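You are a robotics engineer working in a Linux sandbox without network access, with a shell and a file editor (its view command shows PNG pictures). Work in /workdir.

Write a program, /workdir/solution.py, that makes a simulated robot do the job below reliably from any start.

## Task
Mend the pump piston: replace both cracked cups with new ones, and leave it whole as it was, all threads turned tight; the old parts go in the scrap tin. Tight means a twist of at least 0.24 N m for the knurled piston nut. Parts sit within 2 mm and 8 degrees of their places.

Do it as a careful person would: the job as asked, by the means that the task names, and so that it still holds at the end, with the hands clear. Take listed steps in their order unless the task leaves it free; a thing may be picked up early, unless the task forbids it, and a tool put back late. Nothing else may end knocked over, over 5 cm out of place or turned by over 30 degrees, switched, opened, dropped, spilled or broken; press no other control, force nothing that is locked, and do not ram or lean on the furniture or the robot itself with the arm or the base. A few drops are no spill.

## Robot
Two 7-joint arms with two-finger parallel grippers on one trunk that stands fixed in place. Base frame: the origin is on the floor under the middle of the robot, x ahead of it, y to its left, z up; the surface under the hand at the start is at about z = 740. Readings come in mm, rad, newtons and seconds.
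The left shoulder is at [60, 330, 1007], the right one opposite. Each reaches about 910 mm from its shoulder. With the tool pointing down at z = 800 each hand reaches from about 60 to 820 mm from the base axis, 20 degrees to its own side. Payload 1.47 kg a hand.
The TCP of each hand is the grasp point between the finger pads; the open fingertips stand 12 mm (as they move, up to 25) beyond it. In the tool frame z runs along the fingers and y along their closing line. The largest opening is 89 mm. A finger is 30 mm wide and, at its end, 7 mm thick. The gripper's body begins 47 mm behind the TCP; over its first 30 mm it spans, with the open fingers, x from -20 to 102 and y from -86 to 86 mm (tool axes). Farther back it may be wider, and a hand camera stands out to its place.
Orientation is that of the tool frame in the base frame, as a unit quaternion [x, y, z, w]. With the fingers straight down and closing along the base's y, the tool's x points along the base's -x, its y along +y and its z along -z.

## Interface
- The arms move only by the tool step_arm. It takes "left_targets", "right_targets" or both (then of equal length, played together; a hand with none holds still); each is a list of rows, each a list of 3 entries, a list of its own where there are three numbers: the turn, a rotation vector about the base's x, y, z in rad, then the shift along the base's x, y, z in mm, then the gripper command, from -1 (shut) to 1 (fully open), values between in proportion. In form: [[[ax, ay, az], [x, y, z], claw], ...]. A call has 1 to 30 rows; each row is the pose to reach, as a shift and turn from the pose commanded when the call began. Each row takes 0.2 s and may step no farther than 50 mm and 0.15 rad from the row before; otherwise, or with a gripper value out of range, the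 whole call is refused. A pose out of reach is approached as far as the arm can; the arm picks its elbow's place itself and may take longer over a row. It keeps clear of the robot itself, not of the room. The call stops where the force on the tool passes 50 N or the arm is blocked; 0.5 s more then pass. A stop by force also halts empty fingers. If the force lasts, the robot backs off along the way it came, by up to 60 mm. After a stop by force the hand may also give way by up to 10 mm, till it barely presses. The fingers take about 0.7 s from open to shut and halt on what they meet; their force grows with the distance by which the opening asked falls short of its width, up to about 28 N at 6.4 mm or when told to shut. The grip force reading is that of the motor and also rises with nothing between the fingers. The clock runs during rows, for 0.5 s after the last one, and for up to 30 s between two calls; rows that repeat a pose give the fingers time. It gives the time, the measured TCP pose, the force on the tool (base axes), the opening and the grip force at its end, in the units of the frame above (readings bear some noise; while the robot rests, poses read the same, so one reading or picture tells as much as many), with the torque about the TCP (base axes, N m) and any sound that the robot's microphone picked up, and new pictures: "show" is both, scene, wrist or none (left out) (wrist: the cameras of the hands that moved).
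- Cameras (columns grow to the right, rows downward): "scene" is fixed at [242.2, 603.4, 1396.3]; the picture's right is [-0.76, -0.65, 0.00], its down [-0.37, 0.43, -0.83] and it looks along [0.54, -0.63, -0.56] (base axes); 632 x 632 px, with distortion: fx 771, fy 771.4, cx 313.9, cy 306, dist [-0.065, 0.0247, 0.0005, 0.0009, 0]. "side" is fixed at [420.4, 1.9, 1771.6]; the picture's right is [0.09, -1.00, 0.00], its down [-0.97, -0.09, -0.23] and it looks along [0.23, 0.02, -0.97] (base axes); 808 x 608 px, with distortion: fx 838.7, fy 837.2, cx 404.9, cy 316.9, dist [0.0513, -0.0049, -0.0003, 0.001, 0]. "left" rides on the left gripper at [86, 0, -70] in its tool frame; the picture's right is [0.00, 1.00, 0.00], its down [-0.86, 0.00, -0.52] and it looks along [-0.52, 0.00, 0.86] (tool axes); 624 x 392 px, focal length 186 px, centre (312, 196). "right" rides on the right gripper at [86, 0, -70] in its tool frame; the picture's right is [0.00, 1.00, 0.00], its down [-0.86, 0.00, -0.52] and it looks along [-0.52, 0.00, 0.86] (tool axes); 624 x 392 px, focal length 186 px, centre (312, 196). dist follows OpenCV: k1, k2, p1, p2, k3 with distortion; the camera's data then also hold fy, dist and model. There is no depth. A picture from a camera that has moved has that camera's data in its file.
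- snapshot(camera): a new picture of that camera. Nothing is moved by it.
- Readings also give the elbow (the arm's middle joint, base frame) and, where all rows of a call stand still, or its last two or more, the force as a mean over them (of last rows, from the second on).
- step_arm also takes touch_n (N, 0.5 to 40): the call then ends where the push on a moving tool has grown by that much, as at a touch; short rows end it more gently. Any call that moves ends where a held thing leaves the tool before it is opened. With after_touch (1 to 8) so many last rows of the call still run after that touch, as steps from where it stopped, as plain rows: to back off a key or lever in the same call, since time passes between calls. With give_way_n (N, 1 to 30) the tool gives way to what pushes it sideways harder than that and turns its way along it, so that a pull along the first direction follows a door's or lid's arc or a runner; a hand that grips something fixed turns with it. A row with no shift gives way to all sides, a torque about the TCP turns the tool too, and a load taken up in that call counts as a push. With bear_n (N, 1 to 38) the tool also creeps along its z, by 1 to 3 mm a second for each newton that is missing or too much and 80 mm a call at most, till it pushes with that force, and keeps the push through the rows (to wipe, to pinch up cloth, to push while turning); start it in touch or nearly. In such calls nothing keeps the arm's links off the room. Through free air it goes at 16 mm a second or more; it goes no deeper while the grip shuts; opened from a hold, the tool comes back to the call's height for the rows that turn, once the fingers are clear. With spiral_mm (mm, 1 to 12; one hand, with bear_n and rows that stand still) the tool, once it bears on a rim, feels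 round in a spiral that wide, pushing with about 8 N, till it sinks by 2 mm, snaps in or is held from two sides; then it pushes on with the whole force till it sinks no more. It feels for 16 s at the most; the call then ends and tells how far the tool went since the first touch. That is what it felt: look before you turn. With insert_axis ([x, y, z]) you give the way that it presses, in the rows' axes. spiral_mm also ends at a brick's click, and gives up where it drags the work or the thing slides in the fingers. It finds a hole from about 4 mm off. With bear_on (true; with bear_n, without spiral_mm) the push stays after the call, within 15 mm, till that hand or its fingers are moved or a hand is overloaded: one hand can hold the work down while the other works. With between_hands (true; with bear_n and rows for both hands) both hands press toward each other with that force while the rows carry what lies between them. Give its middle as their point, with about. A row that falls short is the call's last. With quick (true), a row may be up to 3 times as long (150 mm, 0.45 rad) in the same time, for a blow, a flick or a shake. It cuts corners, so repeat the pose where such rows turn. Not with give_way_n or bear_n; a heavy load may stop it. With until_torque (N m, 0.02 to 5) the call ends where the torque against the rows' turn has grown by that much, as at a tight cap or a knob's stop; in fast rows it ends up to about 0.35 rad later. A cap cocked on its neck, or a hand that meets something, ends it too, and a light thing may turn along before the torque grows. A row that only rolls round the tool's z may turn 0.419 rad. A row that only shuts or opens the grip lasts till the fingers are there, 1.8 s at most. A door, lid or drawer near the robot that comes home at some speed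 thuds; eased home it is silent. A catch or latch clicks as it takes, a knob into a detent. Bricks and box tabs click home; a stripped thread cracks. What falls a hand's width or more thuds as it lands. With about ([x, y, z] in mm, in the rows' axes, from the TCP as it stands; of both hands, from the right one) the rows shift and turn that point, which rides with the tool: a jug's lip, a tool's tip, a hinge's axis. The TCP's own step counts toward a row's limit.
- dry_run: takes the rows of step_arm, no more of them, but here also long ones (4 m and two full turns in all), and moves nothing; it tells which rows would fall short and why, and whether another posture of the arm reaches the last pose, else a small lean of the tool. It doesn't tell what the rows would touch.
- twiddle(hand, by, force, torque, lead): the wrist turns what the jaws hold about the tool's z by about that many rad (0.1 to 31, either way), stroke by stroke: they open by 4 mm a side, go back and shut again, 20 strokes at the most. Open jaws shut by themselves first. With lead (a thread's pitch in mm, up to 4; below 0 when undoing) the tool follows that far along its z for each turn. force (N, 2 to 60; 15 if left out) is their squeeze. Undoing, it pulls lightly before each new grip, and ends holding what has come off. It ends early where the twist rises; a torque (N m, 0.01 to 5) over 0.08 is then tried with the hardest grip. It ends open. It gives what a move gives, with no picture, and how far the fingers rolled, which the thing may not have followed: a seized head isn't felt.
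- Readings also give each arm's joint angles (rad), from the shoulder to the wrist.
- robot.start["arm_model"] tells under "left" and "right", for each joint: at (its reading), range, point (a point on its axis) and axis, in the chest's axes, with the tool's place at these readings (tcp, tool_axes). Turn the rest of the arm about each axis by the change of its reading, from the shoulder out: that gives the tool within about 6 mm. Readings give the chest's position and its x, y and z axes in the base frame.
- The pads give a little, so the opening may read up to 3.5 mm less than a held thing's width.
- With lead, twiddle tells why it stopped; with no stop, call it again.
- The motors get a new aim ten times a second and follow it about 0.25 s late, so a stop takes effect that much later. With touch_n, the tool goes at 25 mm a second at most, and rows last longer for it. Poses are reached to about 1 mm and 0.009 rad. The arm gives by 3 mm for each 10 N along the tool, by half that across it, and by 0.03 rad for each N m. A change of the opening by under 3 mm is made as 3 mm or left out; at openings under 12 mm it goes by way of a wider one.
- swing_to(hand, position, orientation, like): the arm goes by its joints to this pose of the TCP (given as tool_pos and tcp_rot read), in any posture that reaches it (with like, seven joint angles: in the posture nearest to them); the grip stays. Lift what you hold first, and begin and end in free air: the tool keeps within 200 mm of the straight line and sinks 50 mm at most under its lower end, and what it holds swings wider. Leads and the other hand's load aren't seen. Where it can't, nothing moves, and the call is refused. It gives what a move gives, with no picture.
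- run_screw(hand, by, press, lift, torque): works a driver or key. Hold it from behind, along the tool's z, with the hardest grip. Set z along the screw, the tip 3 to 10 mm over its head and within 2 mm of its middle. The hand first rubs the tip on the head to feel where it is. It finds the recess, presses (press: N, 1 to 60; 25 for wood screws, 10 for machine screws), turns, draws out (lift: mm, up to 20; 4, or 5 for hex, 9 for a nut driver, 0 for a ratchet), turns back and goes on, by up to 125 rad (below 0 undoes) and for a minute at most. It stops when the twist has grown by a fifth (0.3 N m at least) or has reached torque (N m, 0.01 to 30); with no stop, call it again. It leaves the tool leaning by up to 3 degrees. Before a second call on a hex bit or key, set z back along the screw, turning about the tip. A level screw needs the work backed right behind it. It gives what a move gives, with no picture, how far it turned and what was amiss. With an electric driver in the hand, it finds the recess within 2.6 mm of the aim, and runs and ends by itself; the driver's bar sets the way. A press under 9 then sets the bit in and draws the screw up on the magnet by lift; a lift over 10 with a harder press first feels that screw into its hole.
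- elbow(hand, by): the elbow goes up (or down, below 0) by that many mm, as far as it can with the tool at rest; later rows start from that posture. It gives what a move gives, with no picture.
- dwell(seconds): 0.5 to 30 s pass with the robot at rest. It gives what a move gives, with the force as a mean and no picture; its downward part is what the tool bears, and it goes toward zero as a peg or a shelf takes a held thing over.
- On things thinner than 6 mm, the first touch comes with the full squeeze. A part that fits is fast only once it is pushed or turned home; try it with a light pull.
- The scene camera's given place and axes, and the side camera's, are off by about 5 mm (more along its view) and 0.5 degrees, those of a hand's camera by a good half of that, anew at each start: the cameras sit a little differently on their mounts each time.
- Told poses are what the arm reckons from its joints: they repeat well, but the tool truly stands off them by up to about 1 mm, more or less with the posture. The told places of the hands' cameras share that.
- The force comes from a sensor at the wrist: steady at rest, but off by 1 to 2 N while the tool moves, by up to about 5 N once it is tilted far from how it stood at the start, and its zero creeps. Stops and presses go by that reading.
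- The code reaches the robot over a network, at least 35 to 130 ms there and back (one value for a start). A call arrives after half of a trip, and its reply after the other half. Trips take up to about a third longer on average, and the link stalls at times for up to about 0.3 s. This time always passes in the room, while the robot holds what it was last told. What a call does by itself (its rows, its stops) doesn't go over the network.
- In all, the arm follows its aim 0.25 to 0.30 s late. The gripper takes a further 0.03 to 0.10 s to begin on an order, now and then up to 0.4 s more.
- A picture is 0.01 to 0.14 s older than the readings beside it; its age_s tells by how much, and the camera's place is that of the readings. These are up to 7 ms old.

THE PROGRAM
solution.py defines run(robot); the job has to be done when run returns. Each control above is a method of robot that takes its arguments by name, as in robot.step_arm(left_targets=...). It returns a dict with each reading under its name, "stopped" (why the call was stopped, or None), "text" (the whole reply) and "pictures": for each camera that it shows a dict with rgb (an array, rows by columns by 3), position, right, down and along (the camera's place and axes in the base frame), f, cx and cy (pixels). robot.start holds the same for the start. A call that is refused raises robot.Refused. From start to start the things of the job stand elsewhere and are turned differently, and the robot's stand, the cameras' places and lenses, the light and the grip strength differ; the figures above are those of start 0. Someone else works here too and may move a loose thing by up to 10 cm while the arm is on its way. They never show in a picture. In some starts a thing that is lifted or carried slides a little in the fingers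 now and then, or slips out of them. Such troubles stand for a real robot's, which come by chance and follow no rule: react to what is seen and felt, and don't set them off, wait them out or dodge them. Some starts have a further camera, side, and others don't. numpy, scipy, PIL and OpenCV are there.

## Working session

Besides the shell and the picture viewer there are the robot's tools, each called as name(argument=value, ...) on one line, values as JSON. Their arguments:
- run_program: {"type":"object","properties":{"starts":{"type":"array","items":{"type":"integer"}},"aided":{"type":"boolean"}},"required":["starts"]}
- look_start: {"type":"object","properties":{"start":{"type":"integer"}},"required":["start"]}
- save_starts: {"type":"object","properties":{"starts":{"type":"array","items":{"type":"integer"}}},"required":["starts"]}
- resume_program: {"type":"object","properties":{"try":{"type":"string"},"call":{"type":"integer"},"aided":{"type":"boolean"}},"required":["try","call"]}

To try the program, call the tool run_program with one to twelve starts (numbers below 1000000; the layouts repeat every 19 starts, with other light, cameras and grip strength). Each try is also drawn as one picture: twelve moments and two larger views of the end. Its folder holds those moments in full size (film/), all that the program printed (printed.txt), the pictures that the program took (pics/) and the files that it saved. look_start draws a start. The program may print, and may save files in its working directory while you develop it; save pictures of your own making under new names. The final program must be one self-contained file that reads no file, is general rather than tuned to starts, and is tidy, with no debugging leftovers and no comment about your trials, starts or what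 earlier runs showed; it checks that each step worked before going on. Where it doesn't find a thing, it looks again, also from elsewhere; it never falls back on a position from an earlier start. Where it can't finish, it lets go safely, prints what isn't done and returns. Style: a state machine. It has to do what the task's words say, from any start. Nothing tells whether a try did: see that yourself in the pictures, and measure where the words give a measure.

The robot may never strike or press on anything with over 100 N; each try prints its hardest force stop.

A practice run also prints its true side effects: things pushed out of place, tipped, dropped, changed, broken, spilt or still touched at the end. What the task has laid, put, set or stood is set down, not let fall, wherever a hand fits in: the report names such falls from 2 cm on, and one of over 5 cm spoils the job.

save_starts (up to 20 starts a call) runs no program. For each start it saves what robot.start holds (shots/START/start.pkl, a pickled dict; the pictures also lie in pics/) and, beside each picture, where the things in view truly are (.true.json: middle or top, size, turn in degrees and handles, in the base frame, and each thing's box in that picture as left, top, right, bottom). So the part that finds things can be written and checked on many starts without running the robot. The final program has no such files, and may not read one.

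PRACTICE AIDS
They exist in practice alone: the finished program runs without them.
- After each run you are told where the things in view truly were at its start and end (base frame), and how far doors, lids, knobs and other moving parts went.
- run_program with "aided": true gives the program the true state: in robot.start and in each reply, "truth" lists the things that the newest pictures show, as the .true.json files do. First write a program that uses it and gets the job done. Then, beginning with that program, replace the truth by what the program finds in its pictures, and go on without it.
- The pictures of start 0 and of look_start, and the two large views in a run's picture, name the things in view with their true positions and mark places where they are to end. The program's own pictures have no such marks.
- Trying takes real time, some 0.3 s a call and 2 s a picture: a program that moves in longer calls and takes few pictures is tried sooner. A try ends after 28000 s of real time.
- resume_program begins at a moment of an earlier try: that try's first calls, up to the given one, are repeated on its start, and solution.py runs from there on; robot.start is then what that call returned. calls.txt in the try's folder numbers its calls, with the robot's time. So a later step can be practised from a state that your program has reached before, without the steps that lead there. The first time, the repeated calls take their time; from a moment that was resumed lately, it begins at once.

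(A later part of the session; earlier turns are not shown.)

View /tmp/a.png

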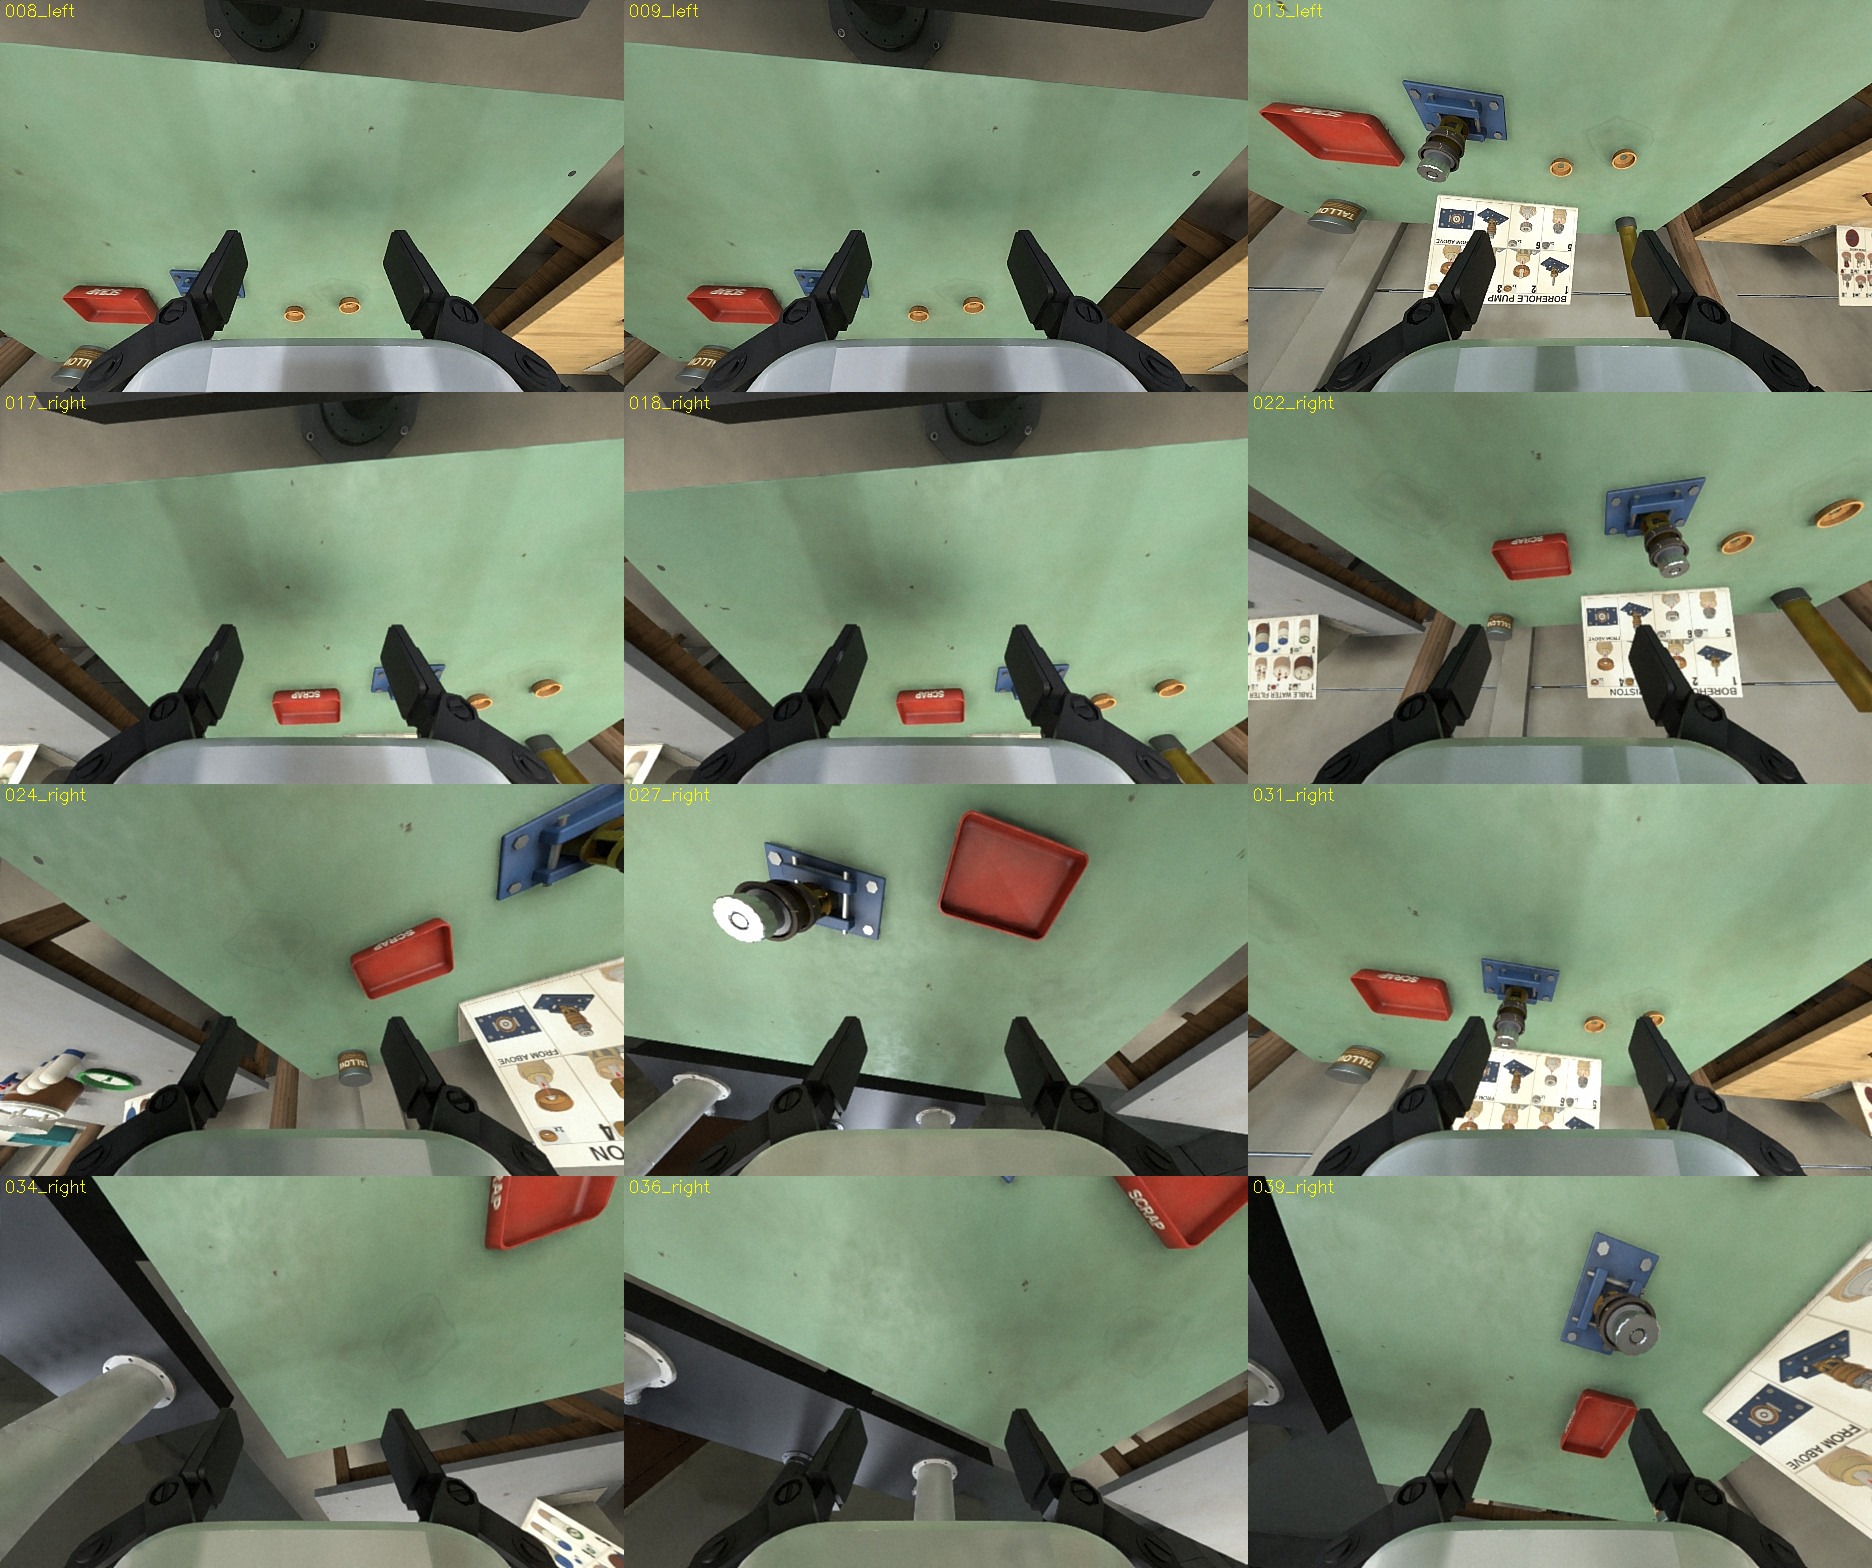

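```bash
cd /workdir && cat mk.sh && wc -l src/*.py && cat src/a_head.py src/b_view.py
```

```text
#!/bin/bash
# mk.sh [final | extra.py]
cd /workdir
if [ "$1" = final ]; then cat src/[a-e]_*.py | grep -v '^ *TRACE(' > solution.py; else cat src/[a-e]_*.py src/z_debug.py $1 > solution.py; fi
python -c "import solution" && wc -l solution.py
  232 src/a_head.py
  147 src/b_view.py
  215 src/c_find.py
  177 src/d_arm.py
  508 src/e_job.py
   61 src/z_debug.py
 1340 total
"""Mend the pump piston: strip it, scrap the cracked cups, rebuild it with new ones, tighten the nut.

Lengths are in mm, angles of the hand in degrees, all in the robot's base frame unless named "tool".
"""
import itertools
from dataclasses import dataclass, replace
from functools import cached_property

import cv2
import numpy as np
from scipy.optimize import least_squares
from scipy.spatial.transform import Rotation

X, Y, Z = np.eye(3)
TABLE_Z = 740.0
FULL_GAP = 88.9
WORKSPACE = np.array([(180.0, -620.0), (920.0, 620.0)])

# The piston: seats are the heights of the parts' undersides above the table.
STACK = (("cup", 75.0), ("spacer", 79.0), ("cup", 102.0), ("follower", 106.0))
NUT_SEAT, ROD_TOP, PITCH = 129.0, 143.7, 1.75
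FIXTURE_HALF, FIXTURE_HEIGHT = np.array([65.5, 45.0]), 36.0
TIN_HALF, TIN_HEIGHT, TIN_FLOOR = np.array([79.0, 55.0]), 30.0, 4.0

# Colours as (log red/green, log blue/green), less those of the table in the same picture.
TABLE, PLAIN, BLUE, RED, ORANGE, BRASS, HIDDEN = range(7)
COLOURS = np.array([(0, 0), (.19, .14), (.02, .42), (1.13, -.08), (.52, -.34), (.45, -.85)], np.float32)

# Shares of a part's outline that a picture has to show: to count as something in the way, and as that part.
SOMETHING, SURE = .45, .65

# A hand camera's nominal place and its right, down and viewing axes, in the tool frame.
MOUNT = np.array([86.2, 0.0, -70.2])
MOUNT_AXES = np.array([[0, 1, 0], [-.8561, 0, -.5168], [-.5168, 0, .8561]])

SAFE_Z = TABLE_Z + 196.0    # with the TCP at this height, hand and load pass over the piston
ARM_SPAN = 636.0            # from shoulder to wrist, a little short of the straight arm
ROLL = (30.0, 330.0)        # the wrist's range, as the hand's yaw against the arm's bearing
TIGHT = 0.36                # N m, with a margin over the 0.24 asked for


class Setback(Exception):
    """A step did not work out; the job looks again and goes on from what it finds."""


# ---------------------------------------------------------------- geometry

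def unit(v):
    return v / np.linalg.norm(v, axis=-1, keepdims=True)


def heading(degrees):
    return np.array([np.cos(np.radians(degrees)), np.sin(np.radians(degrees)), 0.0])


def at(place, z):
    return np.array([place[0], place[1], z], float)


def apart(a, b):
    return np.linalg.norm(np.asarray(a)[..., :2] - np.asarray(b)[..., :2], axis=-1)


def lattice(*ticks):
    return np.stack(np.meshgrid(*ticks, indexing="ij"), -1).reshape(-1, len(ticks)).astype(float)


def spokes(axis, count):
    """Unit vectors all round an axis."""
    first = unit(np.cross(axis, Y if abs(axis[1]) < .9 else X))
    angle = np.arange(count)[:, None] * 2 * np.pi / count
    return np.cos(angle) * first + np.sin(angle) * np.cross(axis, first)


def fingertip(gap):
    """How far the fingertips stand beyond the TCP: they swing on 55 mm links."""
    return np.sqrt(55.0 ** 2 - (35.465 - (FULL_GAP - gap) / 2) ** 2) - 30.04


def finger_boxes(gap):
    """The fingers and their links as (x, y, z) ranges in the tool frame."""
    y, z = gap / 2, fingertip(gap)
    one = [((-16, 16), (y, y + 8), (z - 17, z)), ((-16, 16), (y, y + 13), (z - 42, z - 17)),
           ((-16, 16), (y - 2, y + 24), (z - 60, z - 36)), ((-8, 8), (20, max(y + 36, 62)), (-75, z - 56))]
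    return one + [(bx, (-by[1], -by[0]), bz) for bx, by, bz in one]


HAND_BOXES = [((-20, 20), (-38, 38), (-92, -47)), ((-38, 38), (-38, 38), (-180, -92)),       # body
              ((72, 106), (-16, 16), (-100, -60)), ((38, 72), (-7, 7), (-130, -90)),         # camera and strut
              ((-62, -38), (-25, 25), (-140, -90)), ((-45, 45), (-45, 45), (-280, -180))]    # plug box and wrist


def hand_points(gap):
    """Points over the hand's boxes, in the tool frame."""
    def corners(box, spacing):
        return lattice(*(np.linspace(a, b, int(np.ceil((b - a) / d)) + 1) for (a, b), d in zip(box, spacing)))

    return np.vstack([corners(box, (8, 30, 30)) for box in finger_boxes(gap)]
                     + [corners(box, (24, 24, 50)) for box in HAND_BOXES])


@dataclass(frozen=True)
class Pose:
    """The TCP, the hand's yaw, and its tilt about the closing line (above 0 the camera dips)."""
    tcp: np.ndarray
    yaw: float
    tilt: float = 0.0

    @cached_property
    def axes(self):
        return Rotation.from_euler("ZY", [self.yaw, -self.tilt], degrees=True).as_matrix() * (-1, 1, -1)

    def points(self, local):
        return self.tcp + np.asarray(local) @ self.axes.T

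    def local(self, point):
        return (point - self.tcp) @ self.axes

    def raised(self, by):
        return replace(self, tcp=self.tcp + by * Z)

    def level(self, z):
        return replace(self, tcp=at(self.tcp, z))

    def towards(self, other, share):
        return Pose(*(a + (b - a) * share for a, b in
                      ((self.tcp, other.tcp), (self.yaw, other.yaw), (self.tilt, other.tilt))))

    def bringing(self, local, point):
        """This turn of the hand, shifted so that its tool point `local` lies at `point`."""
        return replace(self, tcp=point - self.axes @ local)


@dataclass(frozen=True)
class Shape:
    """A turned part: its half section as (radius, height) corners, and how it is gripped."""
    section: tuple
    colour: int
    width: float            # between the pads
    hold: float             # the fingertips' height above its underside
    squeeze: float = 0.0    # the opening asked for when it is gripped
    symmetric: bool = False

    @property
    def radius(self):
        return max(r for r, _ in self.section)

    @property
    def height(self):
        return max(h for _, h in self.section)

    @cached_property
    def solid(self):
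        raster = np.zeros((160, 160), np.uint8)
        cv2.fillPoly(raster, [np.round(np.array(self.section) * 4 + (0, 8)).astype(np.int32)], 1)
        return cv2.erode(raster, np.ones((3, 3), np.uint8)) > 0

    def rings(self, centre, axis, count=24):
        return np.vstack([centre + r * spokes(axis, count) + (h - self.height / 2) * axis
                          for r, h in self.section])

    def outline(self, centre, axis, eye):
        """Points and directions of the edges that are seen from eye."""
        points, tangents = [], []
        for r, h in self.section:
            round_ = spokes(axis, int(r * 1.5) + 12)
            points.append(centre + r * round_ + (h - self.height / 2) * axis)
            tangents.append(np.cross(axis, round_))
        sight = eye - centre - axis * ((eye - centre) @ axis)
        reach = np.linalg.norm(sight)
        for (r, low), (r_top, high) in zip(self.section, self.section[1:]):
            if r == r_top and high > low and reach > 1.5 * r:
                heights = np.arange(low + 2, high, 3.0)[:, None] - self.height / 2
                for side in (-1, 1):
                    flank = (sight * r / reach + side * np.cross(axis, sight) * np.sqrt(1 - (r / reach) ** 2))
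                    points.append(centre + flank * r / reach + heights * axis)
                    tangents.append(np.tile(axis, (len(heights), 1)))
        points, tangents = np.vstack(points), np.vstack(tangents)
        rays = points[:, None] - centre + unit(eye - points)[:, None] * np.arange(.8, 58, .8)[:, None]
        along = rays @ axis
        column = np.linalg.norm(rays - along[..., None] * axis, axis=-1) * 4
        row = (along + self.height / 2) * 4 + 8
        blocked = self.solid[tuple(np.clip(np.round([row, column]), 0, 159).astype(int))].any(1)
        return points[~blocked], tangents[~blocked]


CUP_SECTION = ((8.4, 0), (22.5, 0), (26, 15), (22.5, 15), (20, 4), (8.4, 4))
SHAPES = {
    "cup": Shape(CUP_SECTION, ORANGE, 51.5, 3.0, squeeze=44.5),
    "cracked cup": Shape(CUP_SECTION, PLAIN, 51.5, 3.0),
    "spacer": Shape(((8.4, 0), (18.5, 0), (19.2, .8), (19.2, 22.2), (18.5, 23), (8.6, 23), (8.4, 22.8)),
                    BRASS, 38.6, 12.5, symmetric=True),
    "follower": Shape(((8.4, 0), (19.1, 0), (19.1, 9.7), (14.8, 10), (14.8, 23), (8.4, 23)), PLAIN, 29.8, 12.5),
    "nut": Shape(((6.2, 0), (16.6, 0), (17.6, 1.2), (17.6, 13.8), (16.6, 15), (6.8, 15), (6.0, 14)),
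                 PLAIN, 35.6, 3.0, symmetric=True),
}


@dataclass
class Part:
    kind: str
    centre: np.ndarray
    axis: np.ndarray        # from its underside to its top
    score: float = 1.0      # the share of its outline that the picture shows

    @property
    def shape(self):
        return SHAPES[self.kind]

    def points(self):
        return self.shape.rings(self.centre, self.axis)


@dataclass
class Rectangle:
    centre: np.ndarray
    yaw: float
    half: np.ndarray

    def point(self, u, v, z):
        return at(self.centre, z) + np.multiply.outer(u, heading(self.yaw)) \
            + np.multiply.outer(v, heading(self.yaw + 90))

    def corners(self, z):
        return self.point(*(lattice((-1, 1), (-1, 1)) * self.half).T, z)

    def distance(self, points):
        """Level distance from its border; below zero inside."""
        local = (points[..., :2] - self.centre[:2]) @ np.array([heading(self.yaw), heading(self.yaw + 90)])[:, :2].T
        over = np.abs(local) - self.half
        return np.linalg.norm(np.maximum(over, 0), axis=-1) + np.minimum(over.max(-1), 0)


# ---------------------------------------------------------------- seeing

class View:
    """A picture of a hand camera, with its colours sorted and the hand itself masked."""

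    def __init__(self, picture, correction, gap):
        u, _, vt = np.linalg.svd(np.array([picture[k] for k in ("right", "down", "along")], float))
        self.axes = u @ vt
        self.tool_axes = self.axes.T @ MOUNT_AXES
        self.tcp = np.array(picture["position"], float) - self.tool_axes @ MOUNT
        self.eye = self.from_tool(MOUNT + correction)
        self.focal, self.middle = picture["f"], np.array([picture["cx"], picture["cy"]]) - .5
        self.rgb = np.asarray(picture["rgb"], np.float32)
        self.gap = gap

        log = np.log(cv2.GaussianBlur(self.rgb, (0, 0), .8) + 8)
        self.tones = np.dstack([log[..., 0] - log[..., 1], log[..., 2] - log[..., 1], log[..., 1]])
        greenish = (self.tones[..., :2] < -.06).all(2)
        if greenish.any():
            self.tones -= np.median(self.tones[greenish], 0)
        misfit = np.linalg.norm(self.tones[:, :, None, :2] - COLOURS, axis=-1)
        self.labels = cv2.medianBlur(misfit.argmin(2).astype(np.uint8), 3)
        self.labels[self.hand_mask] = HIDDEN

    def from_tool(self, points):
        return self.tcp + np.asarray(points) @ self.tool_axes.T

    def project(self, points):
        local = (points - self.eye) @ self.axes.T
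        return local[..., :2] / np.maximum(local[..., 2:], 1.0) * self.focal + self.middle

    def ground(self, pixels, z):
        """Where the pixels' rays meet the level z."""
        flat = (np.asarray(pixels, float) - self.middle) / self.focal
        rays = np.concatenate([flat, np.ones_like(flat[..., :1])], -1) @ self.axes
        return self.eye + rays * (z - self.eye[2]) / np.minimum(rays[..., 2:], -1e-3)

    def covered(self, *bodies, margin=0):
        """The pixels within the convex outlines of these sets of points."""
        mask = np.zeros(self.rgb.shape[:2], np.uint8)
        for points in bodies:
            pixels = np.clip(self.project(points), -3000, 3000)
            cv2.fillConvexPoly(mask, cv2.convexHull(np.round(pixels).astype(np.int32)), 1)
        return cv2.dilate(mask, np.ones((2 * margin + 1,) * 2, np.uint8)) > 0

    @cached_property
    def hand_mask(self):
        boxes = finger_boxes(self.gap) + [((-20, 22), (-40, 40), (-70, -45))]
        return self.covered(*(self.from_tool(lattice(*box)) for box in boxes), margin=2)

    def hide(self, *bodies):
        self.labels[self.covered(*bodies, margin=3)] = HIDDEN

    def labels_at(self, points):
        pixels = np.round(self.project(points)).astype(int)
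        inside = ((pixels >= 0) & (pixels < self.labels.shape[::-1])).all(-1)
        pixels[~inside] = 0
        return np.where(inside, self.labels[pixels[..., 1], pixels[..., 0]], HIDDEN)

    def share(self, points, *colours):
        """The share of these colours among those of the points that aren't hidden."""
        labels = self.labels_at(points)
        return np.isin(labels, colours).sum(-1) / np.maximum((labels != HIDDEN).sum(-1), 1)

    @staticmethod
    def sample(image, pixels):
        grid = pixels.astype(np.float32).reshape(-1, pixels.shape[-2], 2)
        return cv2.remap(image, grid, None, cv2.INTER_LINEAR).reshape(pixels.shape[:-1] + image.shape[2:])

    @cached_property
    def structure(self):
        weighted = self.tones * np.float32([2, 2, 1])
        gx, gy = (cv2.Scharr(weighted, cv2.CV_32F, *order, scale=1 / 32) for order in ((1, 0), (0, 1)))
        return np.dstack([(gx * gx).sum(2), (gx * gy).sum(2), (gy * gy).sum(2)])

    def normals(self, points, tangents):
        return unit(self.project(points + .1 * tangents) - self.project(points) + 1e-9)[..., ::-1] * (1, -1)

    def edges(self, points, normals):
        """The picture's contrast across and along the edges through these points."""
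        xx, xy, yy = np.moveaxis(self.sample(self.structure, self.project(points)), -1, 0)
        across = xx * normals[..., 0] ** 2 + 2 * xy * normals[..., 0] * normals[..., 1] + yy * normals[..., 1] ** 2
        return np.sqrt(np.maximum(across, 0)), np.sqrt(np.maximum(xx + yy - across, 0))


def search(merit, spans, step, finest):
    """The best of a lattice of offsets, refined down to the finest step."""
    best = np.zeros(len(spans))
    while True:
        tries = best + lattice(*(np.arange(-np.ceil(s / step), np.ceil(s / step) + 1) * step for s in spans))
        best = tries[np.argmax(merit(tries))]
        if step <= finest:
            return best
        spans, step = [step] * len(spans), step / 3


def camera_correction(view):
    """How far the camera sits off its nominal place, from the outline of the wide open fingers."""
    lines = [((14.9, 47.5, 10.1), (14.9, 50.5, 10.1), (1, 0, 1)), ((14.9, 51.5, 9), (14.9, 51.5, -3), (0, 1, 0)),
             ((11, 45.1, 11.9), (-11, 45.1, 11.9), (0, -1, 0)), ((-16.3, 45.1, 7), (-16.3, 45.1, -14), (0, -1, 0))]
    points, normals = [], []
    for line, side in itertools.product(lines, (1, -1)):
        start, end, outward = np.array(line) * (1, side, 1)
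        on_edge = view.from_tool(np.linspace(start, end, 10))
        normal = view.normals(on_edge, view.tool_axes @ unit(end - start))
        away = view.project(on_edge + view.tool_axes @ outward) - view.project(on_edge)
        points.append(on_edge)
        normals.append(normal * np.sign((normal * away).sum(1, keepdims=True)))
    points, normals = np.vstack(points), np.vstack(normals)
    grey = cv2.GaussianBlur(view.rgb.mean(2), (0, 0), .7)
    moves = MOUNT_AXES @ view.tool_axes.T

    def contrast(shifts):
        pixels = view.project(points - (shifts @ moves)[:, None])
        rise = view.sample(grey, pixels + .7 * normals) - view.sample(grey, pixels - .7 * normals)
        return np.sqrt(np.maximum(rise, 0)).mean(1)

    sight = unit(MOUNT_AXES @ -MOUNT + (0, 0, 8))
    basis = np.array([X, np.cross(sight, X), 2.5 * sight])
    shift = search(lambda tries: contrast(tries @ basis), (6, 6, 5), .6, .05) @ basis
    return shift @ MOUNT_AXES, contrast(shift[None])[0] ** 2


def refine(view, part, directions, spans, step=1.0):
    """Shift a part along these directions until its outline lies on the picture's edges."""
    directions = np.array(directions)
    for finest in (step, .1):
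        points, tangents = part.shape.outline(part.centre, part.axis, view.eye)
        if part.kind == "cup" and finest < step and view.gap < part.shape.width:
            closing = view.tool_axes[:, 1]
            points = points - np.outer((points - part.centre) @ closing, closing) * (1 - view.gap / 52)
        seen = view.labels_at(points) != HIDDEN
        if seen.mean() < .3:
            return replace(part, score=0.0)
        points, normals = points[seen], view.normals(points[seen], tangents[seen])

        def merit(tries):
            across, along = view.edges(points + (tries @ directions)[:, None], normals)
            return (np.log1p(across / .05) - np.log1p(along / .05)).mean(1)

        shift = search(merit, spans, step, finest) @ directions
        part = replace(part, centre=part.centre + shift)
        spans = [min(span, 2 * step) for span in spans]
    across, along = view.edges(points + shift, normals)
    return replace(part, score=float(np.mean((across > .02) & (across > 2.5 * along))))
```

```bash
cd /workdir && cat src/c_find.py src/d_arm.py
```

```text
def in_workspace(points):
    return ((points[..., :2] > WORKSPACE[0]) & (points[..., :2] < WORKSPACE[1])).all(-1)


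def blobs(mask, least=12):
    """The (column, row) pixels of each connected piece of a mask."""
    mask = cv2.morphologyEx(mask.astype(np.uint8), cv2.MORPH_OPEN, np.ones((3, 3), np.uint8))
    count, index, stats, _ = cv2.connectedComponentsWithStats(mask)
    return [np.argwhere(index == i)[:, ::-1] for i in range(1, count) if stats[i, cv2.CC_STAT_AREA] >= least]


def find_box(views, colour, half, height):
    """The box of this colour and size that stands on the table, from its border against the table."""
    levels = (TABLE_Z + 1, TABLE_Z + height / 2, TABLE_Z + height)
    border, body = [], []
    for view in views:
        mask = cv2.dilate((view.labels == colour).astype(np.uint8), np.ones((3, 3), np.uint8))
        rim = mask > cv2.erode(mask, np.ones((3, 3), np.uint8))
        rim &= cv2.dilate((view.labels == TABLE).astype(np.uint8), np.ones((5, 5), np.uint8)) > 0
        pieces = [p for p in blobs(mask, 150) if in_workspace(view.ground(p.mean(0), TABLE_Z))]
        piece = max(pieces, key=lambda p: rim[p[:, 1], p[:, 0]].sum(), default=None)
        if piece is not None and rim[piece[:, 1], piece[:, 0]].sum() >= 25:
            border.append([view.ground(piece[rim[piece[:, 1], piece[:, 0]]], z) for z in levels])
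            body.append([view.ground(piece[::len(piece) // 100], z) for z in levels])
    if not border:
        return None
    border, body = np.concatenate(border, 1), np.concatenate(body, 1)

    def misfit(guess):
        box = Rectangle(guess[:2], guess[2], half)
        return np.concatenate([box.distance(border).min(0), np.maximum(box.distance(body).min(0), 0)])

    middle = np.median(body[1], 0)[:2]
    fit = min((least_squares(misfit, [*middle, yaw], loss="cauchy", f_scale=2) for yaw in (0, 45, 90, 135)),
              key=lambda f: f.cost)
    box = Rectangle(fit.x[:2], fit.x[2], half)
    sides = box.point(*(np.array([(1, 0), (0, 1), (-1, 0), (0, -1)]) * half).T, 0) - at(box.centre, 0)
    facing = ((border[2] - at(box.centre, 0)) @ (sides / (sides ** 2).sum(1, keepdims=True)).T).argmax(1)
    good = np.abs(fit.fun[:border.shape[1]]) < 5
    sides_seen = (np.bincount(facing[good], minlength=4) >= 12).sum()
    return box if good.mean() > .7 and sides_seen >= 3 else None


def resting(kind, place, axis, floor):
    """A part of this kind that lies on a level floor with its axis so."""
    part = Part(kind, at(place, 0), axis)
    return replace(part, centre=at(place, floor - part.points()[:, 2].min()))


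def identify(view, pixels, kinds, floor):
    """The kind and pose that explain a blob best: upright, upside down or on its side."""
    def best(axes_of):
        fits = []
        for kind in kinds:
            for axis in axes_of(SHAPES[kind]):
                part = resting(kind, (0, 0), axis, floor)
                part.centre = view.ground(pixels.mean(0), part.centre[2])
                expected = view.covered(part.points()).sum()
                if .25 * expected < len(pixels) < 1.5 * expected:
                    span = 7 if len(pixels) > .7 * expected else 14
                    fit = refine(view, part, (X, Y), (span, span))
                    inside = view.covered(fit.points(), margin=1)[pixels[:, 1], pixels[:, 0]].mean()
                    fits.append(replace(fit, score=fit.score * inside ** 2))
        return fits

    fits = best(lambda shape: [Z] if shape.symmetric else [Z, -Z])
    if not any(fit.score > SURE for fit in fits):
        lying = best(lambda shape: [heading(a) for a in range(0, 180 if shape.symmetric else 360, 15)])
        fits += [replace(fit, score=fit.score - .1) for fit in lying]
    return max(fits, key=lambda fit: fit.score, default=None)


def find_parts(view, tin, near=None, within=300.0):
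    """The loose parts on the table and in the tin, near the camera or near a given place."""
    parts = []
    warm = np.isin(view.labels, (ORANGE, BRASS))
    plain = (view.labels == PLAIN) & (cv2.dilate(warm.astype(np.uint8), np.ones((3, 3), np.uint8)) == 0)
    if tin is not None:
        plain &= ~view.covered(np.vstack([tin.corners(TABLE_Z), tin.corners(TABLE_Z + TIN_HEIGHT)]), margin=2) \
            | view.covered(replace(tin, half=tin.half - 5).corners(TABLE_Z + TIN_HEIGHT))
    for mask in (warm, plain):
        for pixels in blobs(mask, 40):
            kinds = ("nut", "follower", "cracked cup")
            if mask is warm:
                kinds = ("spacer",) if np.mean(view.labels[pixels[:, 1], pixels[:, 0]] == BRASS) > .2 else ("cup",)
            place = view.ground(pixels.mean(0), TABLE_Z + 10)
            if not in_workspace(place) or apart(place, view.eye if near is None else near) > within:
                continue
            if view.share(at(place, TABLE_Z) + 42 * spokes(Z, 24), TABLE, RED) < .3:
                continue
            in_tin = tin is not None and tin.distance(place) < 0
            part = identify(view, pixels, kinds, TABLE_Z + TIN_FLOOR * in_tin)
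            if part is not None and part.score > SOMETHING:
                parts.append(part)
    parts.sort(key=lambda p: -p.score)
    return [p for i, p in enumerate(parts) if all(apart(p.centre, q.centre) > 25 for q in parts[:i])]


def find_rod_end(view, guess, span):
    """The rod's axis, from the dark ring between its end and the nut, and that ring's contrast."""
    rings = np.array([r * spokes(Z, 36) for r in (3.8, 5.7, 7.6)]) + at(guess, TABLE_Z + ROD_TOP)
    light = np.log(view.rgb.mean(2) + 10)

    def contrast(tries):
        shifts = np.pad(tries, ((0, 0), (0, 1)))[:, None, None]
        inner, ring, outer = np.moveaxis(view.sample(light, view.project(rings + shifts)), 1, 0)
        return np.clip(np.minimum(inner, outer) - ring, -.3, .4).mean(1)

    shift = search(contrast, (span, span), .45, .06)
    return at(guess[:2] + shift, 0), contrast(shift[None])[0]


def height_on_rod(view, rod, kind, seat):
    """The height of the underside of the rod's topmost part if that is of this kind, else None."""
    shape = SHAPES[kind]
    inner, outer = sorted(r for r, h in shape.section if h == shape.height)
    round_ = spokes(Z, 48)
    round_ = round_[round_ @ unit(at(view.eye - rod, 0)) > -.85]
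    top = at(rod, TABLE_Z + seat + shape.height)
    normals = view.normals(top + outer * round_, np.cross(Z, round_))
    colours = (ORANGE, BRASS) if shape.colour != PLAIN else (PLAIN,)

    tries = lattice(np.arange(-2, ROD_TOP + 2 - seat, .4), np.arange(-1, 1.1, .25))
    centres = (top + tries @ np.array([Z, view.tool_axes[:, 1]]))[:, None]
    across, along = view.edges(centres + outer * round_, normals)
    face = view.share(centres + (outer - min(3, (outer - inner) / 2)) * round_, *colours)
    merits = np.tanh((across - along) / .08).mean(1) * face
    return seat + tries[merits.argmax(), 0], merits.max()


def in_hand(view, held):
    """The held part where the picture shows it, starting from where it is thought to be."""
    ahead, closing, along = view.tool_axes.T
    fits = []
    for lean in (0, -6, 6, -12, 12, -20, 20, -30, 30):
        axis = Rotation.from_rotvec(closing * np.radians(lean)).apply(held.axis)
        fit = refine(view, replace(held, axis=axis), (ahead, along), (6, 8))
        fits.append(replace(fit, score=fit.score - .04 * (lean != 0)))
        if fits[0].score > .78:
            break
    return max(fits, key=lambda fit: fit.score)


class Bench:
    """What is known of the table: the piston, the tin, the loose parts and the clutter round them."""
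    CELL = 5.0

    def __init__(self):
        self.fixture = self.rod = self.tin = None
        self.parts = []
        self.cells = np.stack(np.meshgrid(np.arange(100, 1100, self.CELL), np.arange(-700, 700, self.CELL),
                                          [TABLE_Z], indexing="ij"), -1)[:, :, 0]
        self.bare = np.zeros(self.cells.shape[:2], bool)
        self.covered = np.zeros(self.cells.shape[:2], bool)
        self.room = np.full(self.cells.shape[:2], 1e3, np.float32)

    def piston_bodies(self):
        column = [at(self.rod, TABLE_Z + z) + r * spokes(Z, 16) for r, z in ((28, 20), (29, 118), (20, 146))]
        return np.vstack(column), np.vstack([self.fixture.corners(TABLE_Z + z) for z in (0, 12)])

    def update(self, view, near=None, within=300.0):
        """Take in a picture: things found in it are noted, things gone from their places are forgotten."""
        view.hide(*self.piston_bodies())
        tin = find_box([view], RED, TIN_HALF, TIN_HEIGHT)
        if tin is not None:
            self.tin = tin
        elif self.tin is not None and np.mean(view.labels_at(self.tin.corners(TABLE_Z + TIN_HEIGHT) * .8 + .2 * at(
                self.tin.centre, TABLE_Z + TIN_HEIGHT)) == TABLE) >= .5:
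            self.tin = None
        found = find_parts(view, self.tin, near, within)
        for old in self.parts:
            again = [new for new in found if apart(new.centre, old.centre) < 25]
            if again and again[0].score < min(SURE, old.score):
                found = [old if new is again[0] else new for new in found]
            elif not again and np.isin(view.labels_at(old.points()), (TABLE, RED)).mean() < .8:
                found.append(old)
        self.parts = found
        return tin is not None

    def map_clutter(self, views):
        """Note where these pictures show neither bare table nor a known thing."""
        for view in views:
            view.hide(*(at(p.centre, 0) + (p.points() - at(p.centre, 0)) * (1.2, 1.2, 1) for p in self.parts))
            if self.tin is not None:
                wide = replace(self.tin, half=self.tin.half + 8)
                view.hide(np.vstack([wide.corners(TABLE_Z), wide.corners(TABLE_Z + TIN_HEIGHT)]))
            labels = view.labels_at(self.cells)
            self.bare |= labels == TABLE
            self.covered |= (labels != HIDDEN) & (labels != TABLE)
        clutter = cv2.morphologyEx((self.covered & ~self.bare).astype(np.uint8), cv2.MORPH_OPEN, np.ones((7, 7)))
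        self.room = cv2.distanceTransform(1 - clutter, cv2.DIST_L2, 5) * self.CELL - self.CELL

    def room_at(self, points):
        index = np.round((points[..., :2] - self.cells[0, 0, :2]) / self.CELL).astype(int)
        index = np.clip(index, 0, np.array(self.room.shape) - 1)
        return self.room[index[..., 0], index[..., 1]]

    def clearance(self, points, but=None):
        """The least distance of these points from anything that stands on the table."""
        outlines = [(apart(points, self.rod) - 28, ROD_TOP + 1), (self.fixture.distance(points), FIXTURE_HEIGHT)]
        if self.tin is not None:
            outlines.append((np.abs(self.tin.distance(points) + 1.5) - 1.5, TIN_HEIGHT))
        outlines += [(apart(points, p.centre) - p.shape.radius, p.points()[:, 2].max() - TABLE_Z)
                     for p in self.parts if p is not but]
        least = self.room_at(points).min()
        for beside, height in outlines:
            above = points[:, 2] - TABLE_Z - height
            least = min(least, (np.hypot(np.maximum(beside, 0), np.maximum(above, 0))
                                + np.minimum(np.maximum(beside, above), 0)).min())
        return least

    def in_tin(self, part):
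        return self.tin is not None and self.tin.distance(part.centre) < -10


# ---------------------------------------------------------------- moving

class Arm:
    """One arm. It keeps track of the pose last commanded, since rows are given from that."""

    def __init__(self, robot, name):
        self.robot, self.name = robot, name
        self.side = 1 if name == "left" else -1
        start = robot.start
        self.shoulder = start["chest position"] + np.array(start["arm_model"][name]["point"][1]) @ start["chest axes"]
        self.correction = np.zeros(3)
        self.opening = FULL_GAP
        self.held = None        # the part between the fingers, in the tool frame
        self.reading = start
        self.adopt_measured()

    def read(self, what):
        return np.array(self.reading[f"{self.name}_{what}"], float)

    @property
    def gap(self):
        return float(self.read("finger_gap"))

    def adopt_measured(self):
        self.aim, self.aim_axes = self.read("tool_pos"), Rotation.from_quat(self.read("tcp_rot")).as_matrix()
        (_, closing, along), height = self.aim_axes.T, self.aim_axes[2]
        yaw = np.degrees(np.arctan2(-closing[0], closing[1]))
        by_wrist = self.bearing(self.aim) + self.side * (180 + np.degrees(self.read("joint angles")[6]))
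        yaw += 360 * np.round((by_wrist - yaw) / 360)
        self.pose = Pose(self.aim, yaw, np.degrees(np.arctan2(along @ heading(yaw), -height[2])))

    def bearing(self, place):
        return np.degrees(np.arctan2(place[1] - self.shoulder[1], place[0] - self.shoulder[0]))

    def over(self, place, z, roll, tilt=0.0):
        return Pose(at(place, z), self.bearing(place) + self.side * roll, tilt)

    def stretch(self, pose):
        """The distance from shoulder to wrist in this pose."""
        along = pose.axes[:, 2]
        to_shoulder = self.shoulder - (pose.tcp - 247 * along)
        return np.hypot(np.linalg.norm(np.cross(to_shoulder, along)) - 76, to_shoulder @ along)

    def reaches(self, pose):
        return all(200 < self.stretch(p) < ARM_SPAN for p in (pose, pose.level(SAFE_Z)))

    def forearm(self, pose):
        """Points under the outer part of the forearm, as if the arm were straight."""
        wrist = pose.tcp - 247 * pose.axes[:, 2]
        inward = unit(self.shoulder - wrist)
        sideways = np.cross(Z, inward)
        return wrist + lattice((40, 80, 120, 170, 220), (-35, 0, 35)) @ [inward, sideways] - 65 * Z

    def call(self, rows, **options):
        claw = float(np.clip(2 * self.opening / FULL_GAP - 1, -1, 1))
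        rows = [[[float(a) for a in turn], [float(d) for d in shift], claw] for turn, shift in rows]
        self.reading = self.robot.step_arm(**{f"{self.name}_targets": rows}, **options)
        return self.reading["stopped"]

    def play(self, rows, end, **options):
        """Run rows that end at the pose `end`; tell why they were stopped, if they were."""
        stopped = self.call(rows, **options)
        if stopped or "bear_n" in options:
            self.adopt_measured()
            return stopped
        turn, shift = rows[-1]
        self.pose, self.aim = end, self.aim + shift
        self.aim_axes = Rotation.from_rotvec(turn).as_matrix() @ self.aim_axes
        return None

    def move(self, goal, step=40.0, rest=0, **options):
        """Go straight to a pose. Without a stop asked for in the options, any stop is a setback."""
        start = self.pose
        count = int(np.ceil(max(np.linalg.norm(goal.tcp - start.tcp) / step,
                                (abs(goal.yaw - start.yaw) + abs(goal.tilt - start.tilt)) / 7.5, .1)))
        path = [start.towards(goal, k / count) for k in range(1, count + 1)] + [goal] * rest
        for first in range(0, len(path), 22):
            poses = path[first:first + 22]
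            rows = [(Rotation.from_matrix(p.axes @ self.aim_axes.T).as_rotvec(), p.tcp - self.aim) for p in poses]
            stopped = self.play(rows, poses[-1], **options)
            if stopped:
                if self.held is not None and not self.still_holds():
                    raise Setback(f"the {self.held.kind} slipped out of the {self.name} hand")
                if options:
                    return stopped
                raise Setback(f"the {self.name} arm was stopped: {stopped}")
        off = self.read("tool_pos") - self.aim
        if not options and np.linalg.norm(off) > 5:
            self.adopt_measured()
            raise Setback(f"the {self.name} arm fell short of its goal")
        return None

    def travel(self, goal, rest=0):
        """Go up, across and down to a pose. A tilted hand is turned only where there is reach to spare."""
        def drawn_in(pose):
            excess = max(0.0, apart(pose.tcp, self.shoulder) - 660) if pose.tilt else 0.0
            return replace(pose, tcp=pose.tcp - excess * heading(self.bearing(pose.tcp)))

        up, over = (pose.level(max(pose.tcp[2], SAFE_Z)) for pose in (self.pose, goal))
        way = [up, over]
        if abs(up.yaw - over.yaw) + abs(up.tilt - over.tilt) > 12:
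            way = [up, drawn_in(up), drawn_in(over), over]
        for pose in way:
            if not same(pose, self.pose) and not same(pose, goal):
                self.move(pose)
        self.move(goal, rest=rest)

    def roll(self, degrees, rise=0.0, step=22.0, **options):
        """Turn the upright hand about its own axis, anticlockwise from above, rising on the way."""
        count = int(np.ceil(abs(degrees) / step))
        rows = [(Z * np.radians(degrees) * k / count, Z * rise * k / count) for k in range(1, count + 1)]
        return self.play(rows, replace(self.pose.raised(rise), yaw=self.pose.yaw + degrees), **options)

    def set_opening(self, opening):
        self.opening = opening
        for _ in range(2):
            if not self.play([(0 * Z, 0 * Z)], self.pose):
                return

    def grip(self, part):
        """Shut on a part, and tell whether the opening is then that part's width."""
        self.set_opening(part.shape.squeeze)
        self.held = Part(part.kind, self.pose.local(part.centre) * (1, 0, 1), part.axis @ self.pose.axes)
        if not self.still_holds():
            self.held = None
        return self.held is not None

    def still_holds(self):
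        shape = self.held.shape
        if shape.squeeze:
            return shape.squeeze + 1.5 < self.gap < shape.width + 1
        return abs(self.gap - shape.width) < 1.9

    def release(self, room=14.0):
        width = self.gap if self.held is None else self.held.shape.width
        self.held = None
        self.set_opening(min(width + room, FULL_GAP))

    def load(self, pose):
        """The held part as it lies with the hand in this pose."""
        return Part(self.held.kind, pose.points(self.held.centre), pose.axes @ self.held.axis)

    def look(self):
        picture = self.robot.snapshot(camera=self.name)["pictures"][self.name]
        return View(picture, self.correction, self.gap)

    def go_home(self):
        self.travel(self.over(self.shoulder + 250 * X, TABLE_Z + 260, ROLL[0]))


def same(a, b):
    return np.linalg.norm(a.tcp - b.tcp) < 2 and abs(a.yaw - b.yaw) + abs(a.tilt - b.tilt) < 1


def grip_point(shape, tilt):
    """Where in the tool frame the middle of an upright part lies when it is gripped with this tilt."""
    sin, cos = np.sin(np.radians(tilt)), np.cos(np.radians(tilt))
    low_corner = np.array([15 * np.sign(tilt), 0, fingertip(shape.width)])
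    x = 10 * sin
    rise = shape.height / 2 - shape.hold
    return np.array([x, 0, low_corner[2] - (rise - (low_corner[0] - x) * sin) / cos])


def plan_hand(arm, bench, part, tilt, gap, local=None, but=None):
    """The best pose for this arm to hold a part where it lies, as (cost, pose); None if there is none."""
    local = grip_point(part.shape, tilt) if local is None else local
    hand = hand_points(gap)
    options = []
    for roll in np.arange(ROLL[0], ROLL[1] + 1, 10):
        pose = arm.over(part.centre, 0, roll, tilt).bringing(local, part.centre)
        if arm.reaches(pose):
            room = bench.clearance(np.vstack([pose.points(hand), arm.forearm(pose)]), but)
            if room > 4:
                options.append((60 / min(room, 30) + abs(tilt) / 5 + roll / 400, pose))
    return min(options, key=lambda option: option[0], default=None)
```

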